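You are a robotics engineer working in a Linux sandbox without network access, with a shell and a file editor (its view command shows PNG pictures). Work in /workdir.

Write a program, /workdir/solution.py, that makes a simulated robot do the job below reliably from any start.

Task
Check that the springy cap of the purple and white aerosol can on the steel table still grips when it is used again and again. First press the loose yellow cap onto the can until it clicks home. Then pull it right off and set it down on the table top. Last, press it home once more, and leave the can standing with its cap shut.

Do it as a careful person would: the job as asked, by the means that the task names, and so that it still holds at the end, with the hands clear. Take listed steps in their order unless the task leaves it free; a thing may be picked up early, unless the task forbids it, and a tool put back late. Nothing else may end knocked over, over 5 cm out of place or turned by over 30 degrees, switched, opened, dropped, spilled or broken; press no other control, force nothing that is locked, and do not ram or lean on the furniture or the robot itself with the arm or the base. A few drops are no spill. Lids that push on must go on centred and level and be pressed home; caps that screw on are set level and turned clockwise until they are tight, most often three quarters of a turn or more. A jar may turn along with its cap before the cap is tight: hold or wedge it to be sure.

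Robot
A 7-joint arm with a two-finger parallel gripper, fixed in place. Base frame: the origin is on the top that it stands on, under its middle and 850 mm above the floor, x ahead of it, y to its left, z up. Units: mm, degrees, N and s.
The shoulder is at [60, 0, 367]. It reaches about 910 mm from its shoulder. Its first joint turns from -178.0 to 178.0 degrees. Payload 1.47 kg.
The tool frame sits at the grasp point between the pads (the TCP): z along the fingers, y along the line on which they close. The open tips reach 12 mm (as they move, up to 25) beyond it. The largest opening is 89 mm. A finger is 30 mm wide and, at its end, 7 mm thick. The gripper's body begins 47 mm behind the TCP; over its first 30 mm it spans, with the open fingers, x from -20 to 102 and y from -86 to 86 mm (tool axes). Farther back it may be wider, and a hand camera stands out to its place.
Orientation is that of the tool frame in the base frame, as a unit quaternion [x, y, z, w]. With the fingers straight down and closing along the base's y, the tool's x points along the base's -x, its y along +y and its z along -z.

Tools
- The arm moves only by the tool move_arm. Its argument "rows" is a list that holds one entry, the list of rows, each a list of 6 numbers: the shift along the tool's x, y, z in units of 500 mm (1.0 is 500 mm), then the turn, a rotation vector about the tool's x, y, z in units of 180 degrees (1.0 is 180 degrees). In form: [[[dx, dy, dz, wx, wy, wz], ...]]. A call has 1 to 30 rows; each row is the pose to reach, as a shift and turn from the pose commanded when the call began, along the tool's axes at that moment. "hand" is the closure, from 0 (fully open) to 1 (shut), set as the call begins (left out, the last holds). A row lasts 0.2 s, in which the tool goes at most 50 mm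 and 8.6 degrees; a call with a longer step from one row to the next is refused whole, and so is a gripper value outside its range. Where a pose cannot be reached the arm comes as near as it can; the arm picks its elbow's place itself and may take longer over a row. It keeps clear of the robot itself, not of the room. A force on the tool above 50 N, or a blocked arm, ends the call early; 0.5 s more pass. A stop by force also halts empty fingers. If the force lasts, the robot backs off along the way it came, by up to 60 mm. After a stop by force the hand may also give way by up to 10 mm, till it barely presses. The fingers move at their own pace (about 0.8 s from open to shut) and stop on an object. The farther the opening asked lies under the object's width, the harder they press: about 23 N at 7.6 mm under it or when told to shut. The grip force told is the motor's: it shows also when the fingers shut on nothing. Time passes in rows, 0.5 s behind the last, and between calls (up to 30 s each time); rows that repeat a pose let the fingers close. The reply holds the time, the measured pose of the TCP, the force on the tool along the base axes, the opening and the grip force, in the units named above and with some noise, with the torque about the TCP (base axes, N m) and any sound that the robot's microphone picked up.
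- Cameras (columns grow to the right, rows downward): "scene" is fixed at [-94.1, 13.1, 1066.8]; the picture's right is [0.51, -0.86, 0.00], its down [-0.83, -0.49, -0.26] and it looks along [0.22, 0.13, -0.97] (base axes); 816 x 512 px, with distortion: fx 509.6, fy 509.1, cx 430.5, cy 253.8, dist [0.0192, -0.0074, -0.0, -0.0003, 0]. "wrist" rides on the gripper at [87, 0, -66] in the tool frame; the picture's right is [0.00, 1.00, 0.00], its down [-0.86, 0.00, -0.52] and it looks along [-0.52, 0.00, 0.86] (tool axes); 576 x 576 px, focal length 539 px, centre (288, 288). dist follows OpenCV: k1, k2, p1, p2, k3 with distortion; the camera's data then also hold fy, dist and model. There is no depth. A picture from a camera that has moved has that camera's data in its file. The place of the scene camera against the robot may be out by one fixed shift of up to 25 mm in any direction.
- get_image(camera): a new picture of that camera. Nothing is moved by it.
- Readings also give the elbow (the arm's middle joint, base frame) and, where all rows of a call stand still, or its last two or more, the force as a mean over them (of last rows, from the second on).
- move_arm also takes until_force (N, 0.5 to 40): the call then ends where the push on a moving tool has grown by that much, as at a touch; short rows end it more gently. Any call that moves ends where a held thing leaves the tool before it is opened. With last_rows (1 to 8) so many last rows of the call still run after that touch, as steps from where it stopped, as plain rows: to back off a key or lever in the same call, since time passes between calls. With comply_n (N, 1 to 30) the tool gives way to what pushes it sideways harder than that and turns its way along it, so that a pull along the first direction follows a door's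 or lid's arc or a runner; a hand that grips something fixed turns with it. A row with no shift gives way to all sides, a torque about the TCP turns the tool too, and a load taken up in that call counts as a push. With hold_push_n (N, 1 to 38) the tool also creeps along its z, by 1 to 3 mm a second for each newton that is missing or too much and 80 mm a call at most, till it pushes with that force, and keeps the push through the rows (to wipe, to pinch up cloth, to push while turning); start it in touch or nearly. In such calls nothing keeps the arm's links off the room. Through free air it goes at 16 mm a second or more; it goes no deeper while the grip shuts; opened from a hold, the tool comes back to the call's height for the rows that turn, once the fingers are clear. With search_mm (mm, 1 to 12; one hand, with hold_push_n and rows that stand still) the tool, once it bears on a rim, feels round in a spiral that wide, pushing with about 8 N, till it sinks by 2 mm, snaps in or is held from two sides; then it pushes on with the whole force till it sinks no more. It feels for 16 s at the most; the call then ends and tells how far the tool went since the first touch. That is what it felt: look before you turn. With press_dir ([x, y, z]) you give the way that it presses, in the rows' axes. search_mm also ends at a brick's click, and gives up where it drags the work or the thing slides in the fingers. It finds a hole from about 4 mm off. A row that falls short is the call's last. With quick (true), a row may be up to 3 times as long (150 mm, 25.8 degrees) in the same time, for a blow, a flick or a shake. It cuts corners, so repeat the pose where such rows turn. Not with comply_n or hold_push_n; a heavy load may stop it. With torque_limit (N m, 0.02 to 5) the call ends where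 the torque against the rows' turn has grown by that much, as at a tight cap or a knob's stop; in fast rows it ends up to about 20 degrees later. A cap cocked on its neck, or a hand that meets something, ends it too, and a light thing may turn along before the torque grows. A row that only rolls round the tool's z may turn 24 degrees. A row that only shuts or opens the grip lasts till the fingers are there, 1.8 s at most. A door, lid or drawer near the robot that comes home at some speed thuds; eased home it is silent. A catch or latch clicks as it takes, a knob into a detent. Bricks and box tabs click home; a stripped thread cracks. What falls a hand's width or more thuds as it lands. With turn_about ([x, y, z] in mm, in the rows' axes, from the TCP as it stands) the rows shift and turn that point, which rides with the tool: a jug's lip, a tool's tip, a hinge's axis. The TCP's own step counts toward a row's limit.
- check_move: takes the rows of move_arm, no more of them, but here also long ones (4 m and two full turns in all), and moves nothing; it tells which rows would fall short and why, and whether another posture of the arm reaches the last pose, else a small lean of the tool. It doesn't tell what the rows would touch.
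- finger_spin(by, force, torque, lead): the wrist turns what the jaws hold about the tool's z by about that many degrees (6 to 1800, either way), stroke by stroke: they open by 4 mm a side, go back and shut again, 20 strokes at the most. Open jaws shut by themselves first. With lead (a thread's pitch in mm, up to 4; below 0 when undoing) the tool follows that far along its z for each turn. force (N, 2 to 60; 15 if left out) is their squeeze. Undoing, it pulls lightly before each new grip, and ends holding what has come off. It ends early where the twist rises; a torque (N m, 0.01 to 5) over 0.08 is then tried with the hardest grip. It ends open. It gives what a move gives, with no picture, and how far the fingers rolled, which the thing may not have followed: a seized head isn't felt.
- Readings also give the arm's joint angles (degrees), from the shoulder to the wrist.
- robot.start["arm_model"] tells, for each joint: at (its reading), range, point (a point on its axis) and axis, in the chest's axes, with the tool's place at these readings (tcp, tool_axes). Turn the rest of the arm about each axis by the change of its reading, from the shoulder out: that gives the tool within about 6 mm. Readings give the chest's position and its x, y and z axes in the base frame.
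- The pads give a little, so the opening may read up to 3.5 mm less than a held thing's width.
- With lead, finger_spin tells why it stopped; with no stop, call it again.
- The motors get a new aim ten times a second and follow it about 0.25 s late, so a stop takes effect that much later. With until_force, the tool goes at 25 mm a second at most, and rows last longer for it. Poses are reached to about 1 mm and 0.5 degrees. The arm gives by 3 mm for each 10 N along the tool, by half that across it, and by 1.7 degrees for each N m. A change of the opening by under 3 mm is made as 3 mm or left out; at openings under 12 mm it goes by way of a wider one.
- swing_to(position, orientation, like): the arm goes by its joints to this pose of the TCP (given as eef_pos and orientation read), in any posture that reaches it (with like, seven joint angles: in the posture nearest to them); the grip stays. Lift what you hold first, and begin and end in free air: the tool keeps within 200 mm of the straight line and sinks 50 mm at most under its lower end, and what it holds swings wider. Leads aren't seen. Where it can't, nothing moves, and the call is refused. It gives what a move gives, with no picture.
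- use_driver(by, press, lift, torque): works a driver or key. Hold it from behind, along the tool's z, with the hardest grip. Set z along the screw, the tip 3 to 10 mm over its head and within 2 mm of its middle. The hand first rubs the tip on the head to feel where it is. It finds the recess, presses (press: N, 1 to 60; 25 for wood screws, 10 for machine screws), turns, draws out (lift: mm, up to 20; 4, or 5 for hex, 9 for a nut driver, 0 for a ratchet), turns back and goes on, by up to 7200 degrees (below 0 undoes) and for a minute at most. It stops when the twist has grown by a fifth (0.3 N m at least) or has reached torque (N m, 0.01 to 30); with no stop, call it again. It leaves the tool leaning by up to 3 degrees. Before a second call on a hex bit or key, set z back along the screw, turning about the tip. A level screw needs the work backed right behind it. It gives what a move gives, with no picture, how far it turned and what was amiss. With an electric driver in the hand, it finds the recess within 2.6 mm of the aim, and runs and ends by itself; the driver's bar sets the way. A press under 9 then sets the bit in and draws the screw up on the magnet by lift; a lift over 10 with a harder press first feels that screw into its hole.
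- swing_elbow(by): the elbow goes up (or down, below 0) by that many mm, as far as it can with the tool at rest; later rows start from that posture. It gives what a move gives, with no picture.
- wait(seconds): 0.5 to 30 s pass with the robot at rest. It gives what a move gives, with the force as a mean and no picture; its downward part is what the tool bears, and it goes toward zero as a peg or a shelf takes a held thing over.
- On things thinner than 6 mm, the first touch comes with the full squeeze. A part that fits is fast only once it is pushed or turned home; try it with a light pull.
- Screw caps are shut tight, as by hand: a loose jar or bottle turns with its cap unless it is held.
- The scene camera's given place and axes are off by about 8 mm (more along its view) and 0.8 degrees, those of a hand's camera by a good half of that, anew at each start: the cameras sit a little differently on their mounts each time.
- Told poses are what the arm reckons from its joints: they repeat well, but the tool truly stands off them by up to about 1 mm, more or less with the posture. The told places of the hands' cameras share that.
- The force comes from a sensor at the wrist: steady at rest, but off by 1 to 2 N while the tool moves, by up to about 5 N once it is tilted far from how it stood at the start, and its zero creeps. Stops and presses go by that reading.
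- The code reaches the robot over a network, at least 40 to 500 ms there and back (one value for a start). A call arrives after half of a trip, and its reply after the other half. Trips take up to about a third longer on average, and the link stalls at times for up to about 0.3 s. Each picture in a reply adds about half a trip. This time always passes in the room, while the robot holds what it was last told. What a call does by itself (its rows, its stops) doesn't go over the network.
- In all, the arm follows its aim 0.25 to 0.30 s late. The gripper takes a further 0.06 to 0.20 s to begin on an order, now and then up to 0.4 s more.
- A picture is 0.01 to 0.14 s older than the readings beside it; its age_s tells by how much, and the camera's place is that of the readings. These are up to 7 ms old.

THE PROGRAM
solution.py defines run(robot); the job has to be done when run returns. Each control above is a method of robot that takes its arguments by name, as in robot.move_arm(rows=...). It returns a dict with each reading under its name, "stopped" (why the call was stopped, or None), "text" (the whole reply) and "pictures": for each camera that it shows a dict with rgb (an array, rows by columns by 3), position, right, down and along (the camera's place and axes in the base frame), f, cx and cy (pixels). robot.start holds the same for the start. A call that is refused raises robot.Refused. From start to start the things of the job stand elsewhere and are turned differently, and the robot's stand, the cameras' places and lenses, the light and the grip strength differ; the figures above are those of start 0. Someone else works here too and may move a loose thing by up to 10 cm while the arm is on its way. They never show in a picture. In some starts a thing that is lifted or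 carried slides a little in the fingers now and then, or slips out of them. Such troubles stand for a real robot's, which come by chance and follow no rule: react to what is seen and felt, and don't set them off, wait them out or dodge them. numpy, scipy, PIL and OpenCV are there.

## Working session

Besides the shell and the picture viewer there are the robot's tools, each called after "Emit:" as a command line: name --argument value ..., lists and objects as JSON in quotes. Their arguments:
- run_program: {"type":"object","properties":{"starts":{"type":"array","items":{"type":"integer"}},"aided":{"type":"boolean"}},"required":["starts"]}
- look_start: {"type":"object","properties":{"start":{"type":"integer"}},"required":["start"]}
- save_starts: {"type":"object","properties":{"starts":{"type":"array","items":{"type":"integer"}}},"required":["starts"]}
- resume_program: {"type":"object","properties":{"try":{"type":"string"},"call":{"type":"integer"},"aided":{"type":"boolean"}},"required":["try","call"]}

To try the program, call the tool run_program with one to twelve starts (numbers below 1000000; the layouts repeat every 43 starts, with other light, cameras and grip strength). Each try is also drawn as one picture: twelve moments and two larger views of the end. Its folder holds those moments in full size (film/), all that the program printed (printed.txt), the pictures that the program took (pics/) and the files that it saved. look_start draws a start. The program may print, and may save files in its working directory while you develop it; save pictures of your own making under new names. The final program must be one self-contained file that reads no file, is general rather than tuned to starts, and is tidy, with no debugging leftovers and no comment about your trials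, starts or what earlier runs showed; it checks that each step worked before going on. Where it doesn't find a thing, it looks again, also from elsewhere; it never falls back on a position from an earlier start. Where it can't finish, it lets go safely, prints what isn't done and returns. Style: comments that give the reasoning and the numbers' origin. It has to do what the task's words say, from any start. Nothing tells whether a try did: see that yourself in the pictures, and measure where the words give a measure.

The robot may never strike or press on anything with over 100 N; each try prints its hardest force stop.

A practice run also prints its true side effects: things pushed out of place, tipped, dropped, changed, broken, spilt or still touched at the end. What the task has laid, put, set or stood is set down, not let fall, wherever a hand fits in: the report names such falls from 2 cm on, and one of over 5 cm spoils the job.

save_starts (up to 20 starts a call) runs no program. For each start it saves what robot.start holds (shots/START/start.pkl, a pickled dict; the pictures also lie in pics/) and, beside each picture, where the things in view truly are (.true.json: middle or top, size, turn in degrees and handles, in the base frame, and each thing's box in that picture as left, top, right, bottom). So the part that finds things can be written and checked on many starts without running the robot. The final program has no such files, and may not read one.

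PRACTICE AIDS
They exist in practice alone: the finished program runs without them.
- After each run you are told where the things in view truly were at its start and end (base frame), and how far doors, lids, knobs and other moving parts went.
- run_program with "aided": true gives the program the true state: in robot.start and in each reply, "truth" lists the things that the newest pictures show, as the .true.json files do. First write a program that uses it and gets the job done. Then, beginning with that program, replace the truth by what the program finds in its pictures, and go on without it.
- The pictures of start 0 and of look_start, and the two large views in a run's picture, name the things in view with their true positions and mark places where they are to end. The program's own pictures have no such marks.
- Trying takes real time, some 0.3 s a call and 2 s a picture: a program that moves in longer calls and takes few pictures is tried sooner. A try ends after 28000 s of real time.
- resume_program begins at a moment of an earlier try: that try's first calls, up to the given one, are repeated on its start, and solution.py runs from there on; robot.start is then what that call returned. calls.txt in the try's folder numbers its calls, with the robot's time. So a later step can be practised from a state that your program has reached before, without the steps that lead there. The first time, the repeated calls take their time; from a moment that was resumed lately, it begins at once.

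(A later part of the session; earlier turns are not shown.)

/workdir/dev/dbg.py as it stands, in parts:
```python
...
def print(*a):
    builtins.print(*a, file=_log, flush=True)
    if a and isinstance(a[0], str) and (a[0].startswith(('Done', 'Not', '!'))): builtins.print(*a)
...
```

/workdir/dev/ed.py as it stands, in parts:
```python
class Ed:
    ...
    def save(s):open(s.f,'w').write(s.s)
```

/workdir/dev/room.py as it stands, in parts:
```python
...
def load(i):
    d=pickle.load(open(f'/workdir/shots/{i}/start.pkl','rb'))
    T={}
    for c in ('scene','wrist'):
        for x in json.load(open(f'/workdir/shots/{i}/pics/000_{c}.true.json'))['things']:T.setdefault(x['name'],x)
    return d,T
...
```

```bash
cd /workdir; cat > dev/t33.py <<'E'
import glob, json, sys, os
import numpy as np
from PIL import Image
# per wrist picture: camera height and whether the cap fills the lower middle (held)
for d in sorted(glob.glob('runs/11[456]_start*')):
    out=[]
    for p in sorted(glob.glob(d+'/pics/*.png'))[2:]:
        if 'scene' in p: out.append('S'); continue
        im=np.asarray(Image.open(p).convert('RGB'),float)[470:570,200:380]
        r,g,b=im.reshape(-1,3).T
        held=((np.minimum(2*g-r-b,r-b)/(r+g+b+30))>0.07).mean()>0.85
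        z=json.load(open(p[:-4]+'.json'))['position'][2]
        out.append(('H' if held else 'o')+str(int(round(z/10))))
    print(d[-3:],' '.join(out))
E
python3 dev/t33.py
```

```text
121 S o37 S o37 o19 H35 H30 H30 o34 H35 H32 o19 o19 H35 H30 H30 o34 o34
122 S o37 S o37 o19 H35 H30 o34 H35 H32 o19 o19 o20 o34 o19 H35 H30 H30 o34 o34
123 S o37 S o37 o19 H35 H30 o34 H35 H32 o19 o19 H35 H34 H29 H30 o34 o34
124 S o37 o19 H35 H30 H30 o34 H35 H32 o19 o19 H35 H30 H30 o34 o34
126 S o37 S o37 o19 H35 H30 H30 o34 H35 o41 o19 o19 o19 o19 o19 H12 o19 o19 H35 H30 H30 o34 o34
128 S o37 o19 H35 H30 H30 o34 H35 H32 o19 o19 H35 H29 H30 o34 o34
129 S S o37 o19 H35 H30 H30 o34 H35 H32 o19 o19 H35 H30 o34 o34
131 S o37 S o37 o19 H35 H30 H30 o34 H35 H32 o19 o19 H35 H30 H30 o34 o34
132 S o37 S o37 o19 H35 H30 o34 H35 H32 o19 o19 H35 H30 H30 o34 o34
133 S o37 o19 H35 H30 o34 H35 H32 o35 S o37 S o37 S o37 S o37 S o37 S o37 S o37 S o37 S o37 S o37 S o37 S o37 S o37 o37 o37 o37
134 S o37 S o37 o19 H35 H30 o34 H35 H32 o19 o19 H35 H30 o34 o34
135 S o37 o19 H35 H30 o34 H35 H32 o19 o19 H35 H30 o34 o34
136 S o37 o19 H35 H30 H30 o34 H35 H32 o19 o19 H35 H30 H30 o34 o34
137 S o37 o19 H35 H30 o34 H35 H32 o19 o19 H35 H30 H30 o34 o34
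138 S o37 S o37 o19 H35 H30 H30 H30 o34 H35 H32 o19 o19 o35 H30 H30 o34 o34
139 S o37 o19 H35 H30 H30 H30 o34 H35 H32 o19 o19 H35 H30 H30 o34 o34
140 S o37 o19 H35 H30 H30 o34 o35 o32 o19 o19 H35 H30 H30 o34 o34
141 S o37 S o37 o19 H35 H30 o34 H35 H32 o19 o19 H35 H30 H30 o34 o34
142 S o37 S o37 o19 H35 H30 o34 H35 H32 o19 o19 o35 o34 S o37 o19 o19 o19 o19 o19 H35 H30 o34 o34
143 S o37 S o37 o19 H35 H30 H30 o34 H35 H32 o19 o19 H35 H29 H30 o34 o34
144 S o37 S o37 S o37 o19 H35 H30 o34 H35 H32 o19 o19 H35 H30 H30 o34 o34
145 S o37 S o37 o19 H35 H30 o34 H35 H32 o19 o19 H35 H30 o34 o34
146 S o37 S o37 o19 H35 H30 H30 o34 H35 H32 o19 o19 H35 H30 H30 o34 o34 H35 H31 o34 o34
147 S o37 S o37 S o37 o19 H35 H30 H30 o34 H35 H32 o19 o19 o35 H30 H30 o34 o34
148 S o37 o19 H35 H30 o34 H35 H32 o19 o19 o35 o30 o30 o34 o34
149 S o37 S o37 o19 H35 H30 o34 H35 H32 o19 o19 H35 H36 H31 H31 o34 o34
150 S o37 o19 H35 H30 H30 H30 H30 H30 o34 H35 H32 o19 o19 o35 o34 o31 o31 o34 o34
151 S o37 S o37 o19 H35 H30 o34 o34 H35 H32 o19 o19 H35 H30 H30 o34 o34 o34
152 S o37 o19 H35 H29 H30 o34 H35 H32 o19 o19 H35 H30 H30 o34 o34
153 S o37 S o37 o19 H35 H30 o34 H35 H32 o19 o19 H35 H30 o34 o34
154 S o37 S o37 o19 H35 H30 H30 o34 H35 H32 o19 o19 H35 H30 o34 o34
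155 S o37 o19 o35 H30 H30 H30 o34 H35 H32 o19 o19 H35 H30 H30 o34 o34
156 S o37 o19 H35 H30 H30 o34 H35 H32 o32 S S o37 o19 o19 o19 o19 o19 H12 o19 o19 H35 H30 H30 o34 o34
157 S o37 S o37 o19 H35 H30 H30 o34 H35 H32 o19 o19 H35 H30 H30 o34 o34
158 S o37 S o37 o19 H35 H30 H30 o34 H35 H32 o19 o19 H35 H29 H30 o34 o34
159 S o37 S o37 o19 H35 H30 o34 H35 H32 o19 o19 H35 H30 o34 o34
```

View /workdir/runs/116_start156/film.png

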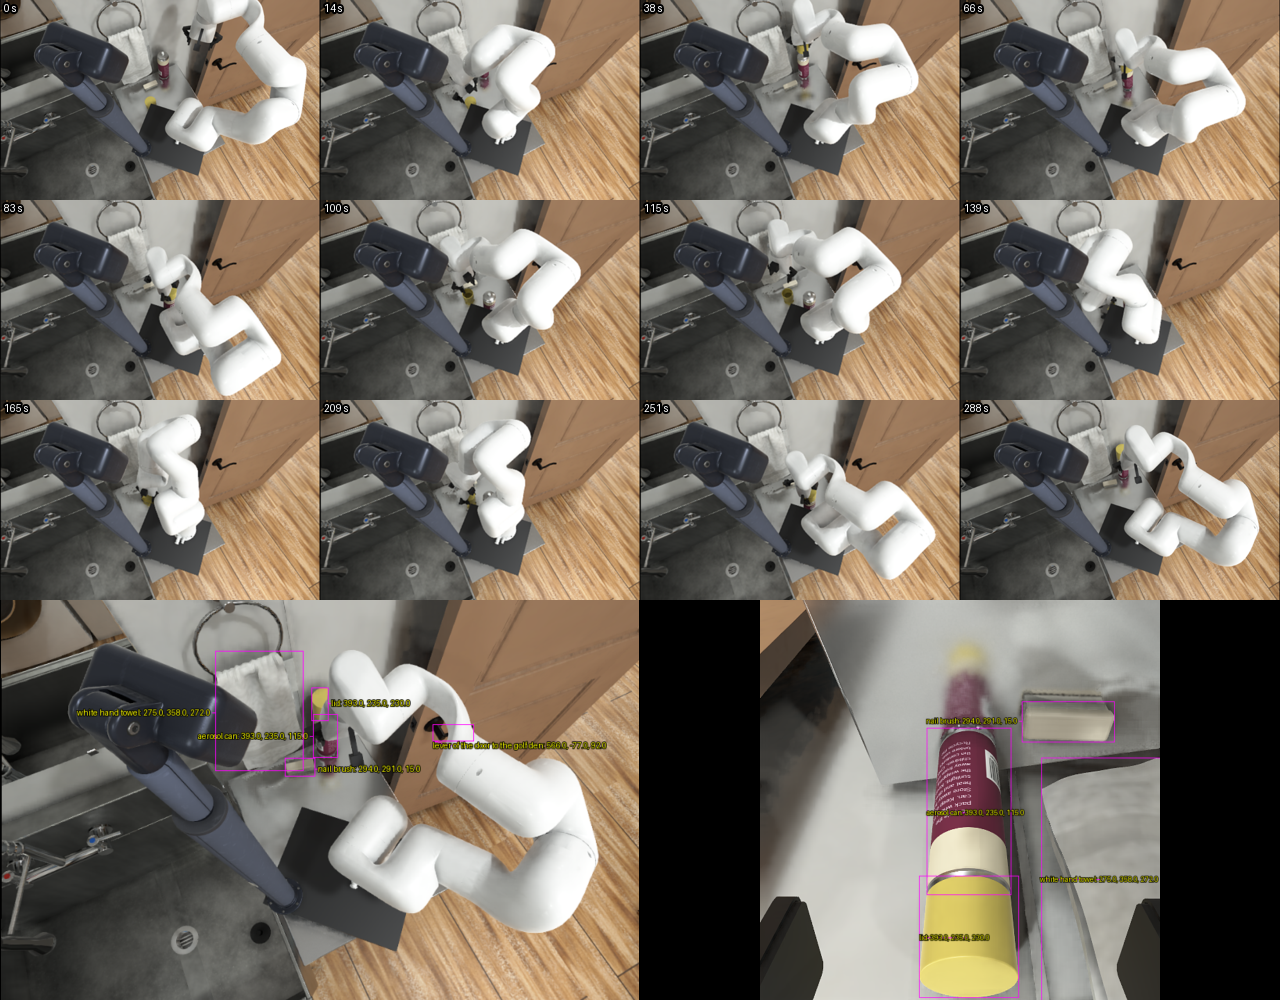

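```bash
cd /workdir; cat > dev/t34.py <<'E'
import glob
from PIL import Image, ImageDraw
rows={'114_start122':range(9,16),'114_start126':range(7,14),'115_start146':range(12,19),'116_start150':range(11,18),'115_start140':range(5,12),'116_start148':range(6,13),'116_start151':range(3,10)}
S=230
m=Image.new('RGB',(7*S,len(rows)*S))
for r,(d,idx) in enumerate(rows.items()):
    ps=[p for p in sorted(glob.glob(f'runs/{d}/pics/*wrist.png'))][1:]
    for c,i in enumerate(idx):
        if i-1<len(ps):
            im=Image.open(ps[i-1]).convert('RGB').resize((S,S)); ImageDraw.Draw(im).text((3,3),d[-3:]+' '+ps[i-1].split('/')[-1][:3],fill=(255,0,0)); m.paste(im,(c*S,r*S))
m.save('dev/m.jpg',quality=85)
E
python3 dev/t34.py
```

```text
(no output)
```

View /workdir/dev/m.jpg

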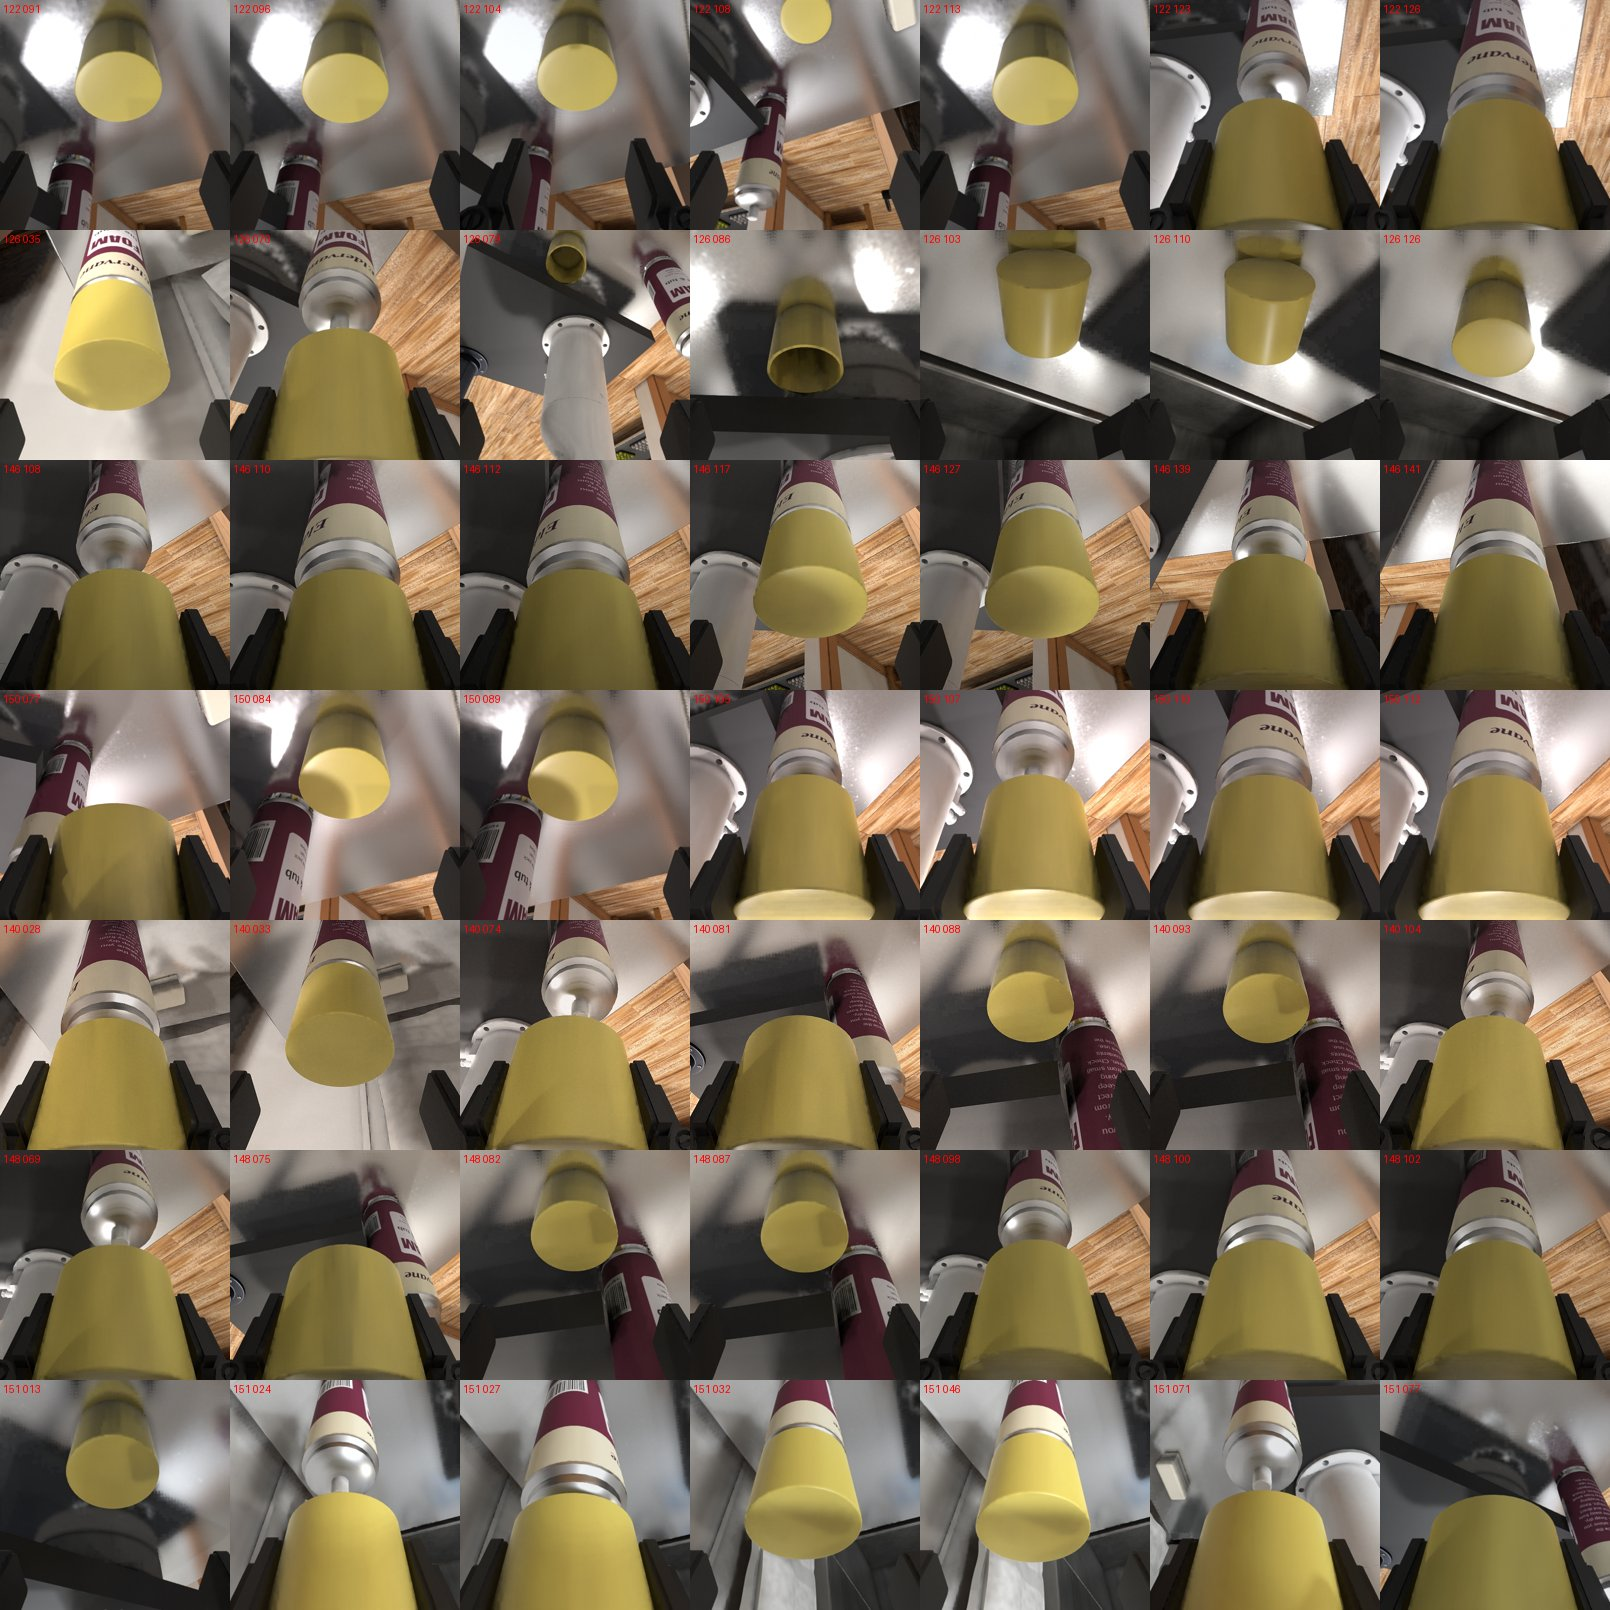

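```bash
cd /workdir; md5sum solution.py dev/main.py runs/116_start159/solution.py runs/114_start121/solution.py; python3 -m py_compile solution.py && echo compiles; grep -nE "open\(|truth|pickle|json|sleep|dbg|TODO|imwrite|start [0-9]" solution.py; grep -n "print(" solution.py; awk 'length>120' solution.py | wc -l
```

```text
e973bda0722e0c96633fe74f899ca619  solution.py
e973bda0722e0c96633fe74f899ca619  dev/main.py
e973bda0722e0c96633fe74f899ca619  runs/116_start159/solution.py
e973bda0722e0c96633fe74f899ca619  runs/114_start121/solution.py
compiles
1280:            print(f"Not done: {'; '.join(name for name, _ in steps[number:])} ({reason}).")
1284:        print("Done: the cap clicked home, came off, was set down and clicked home again.")
0
```

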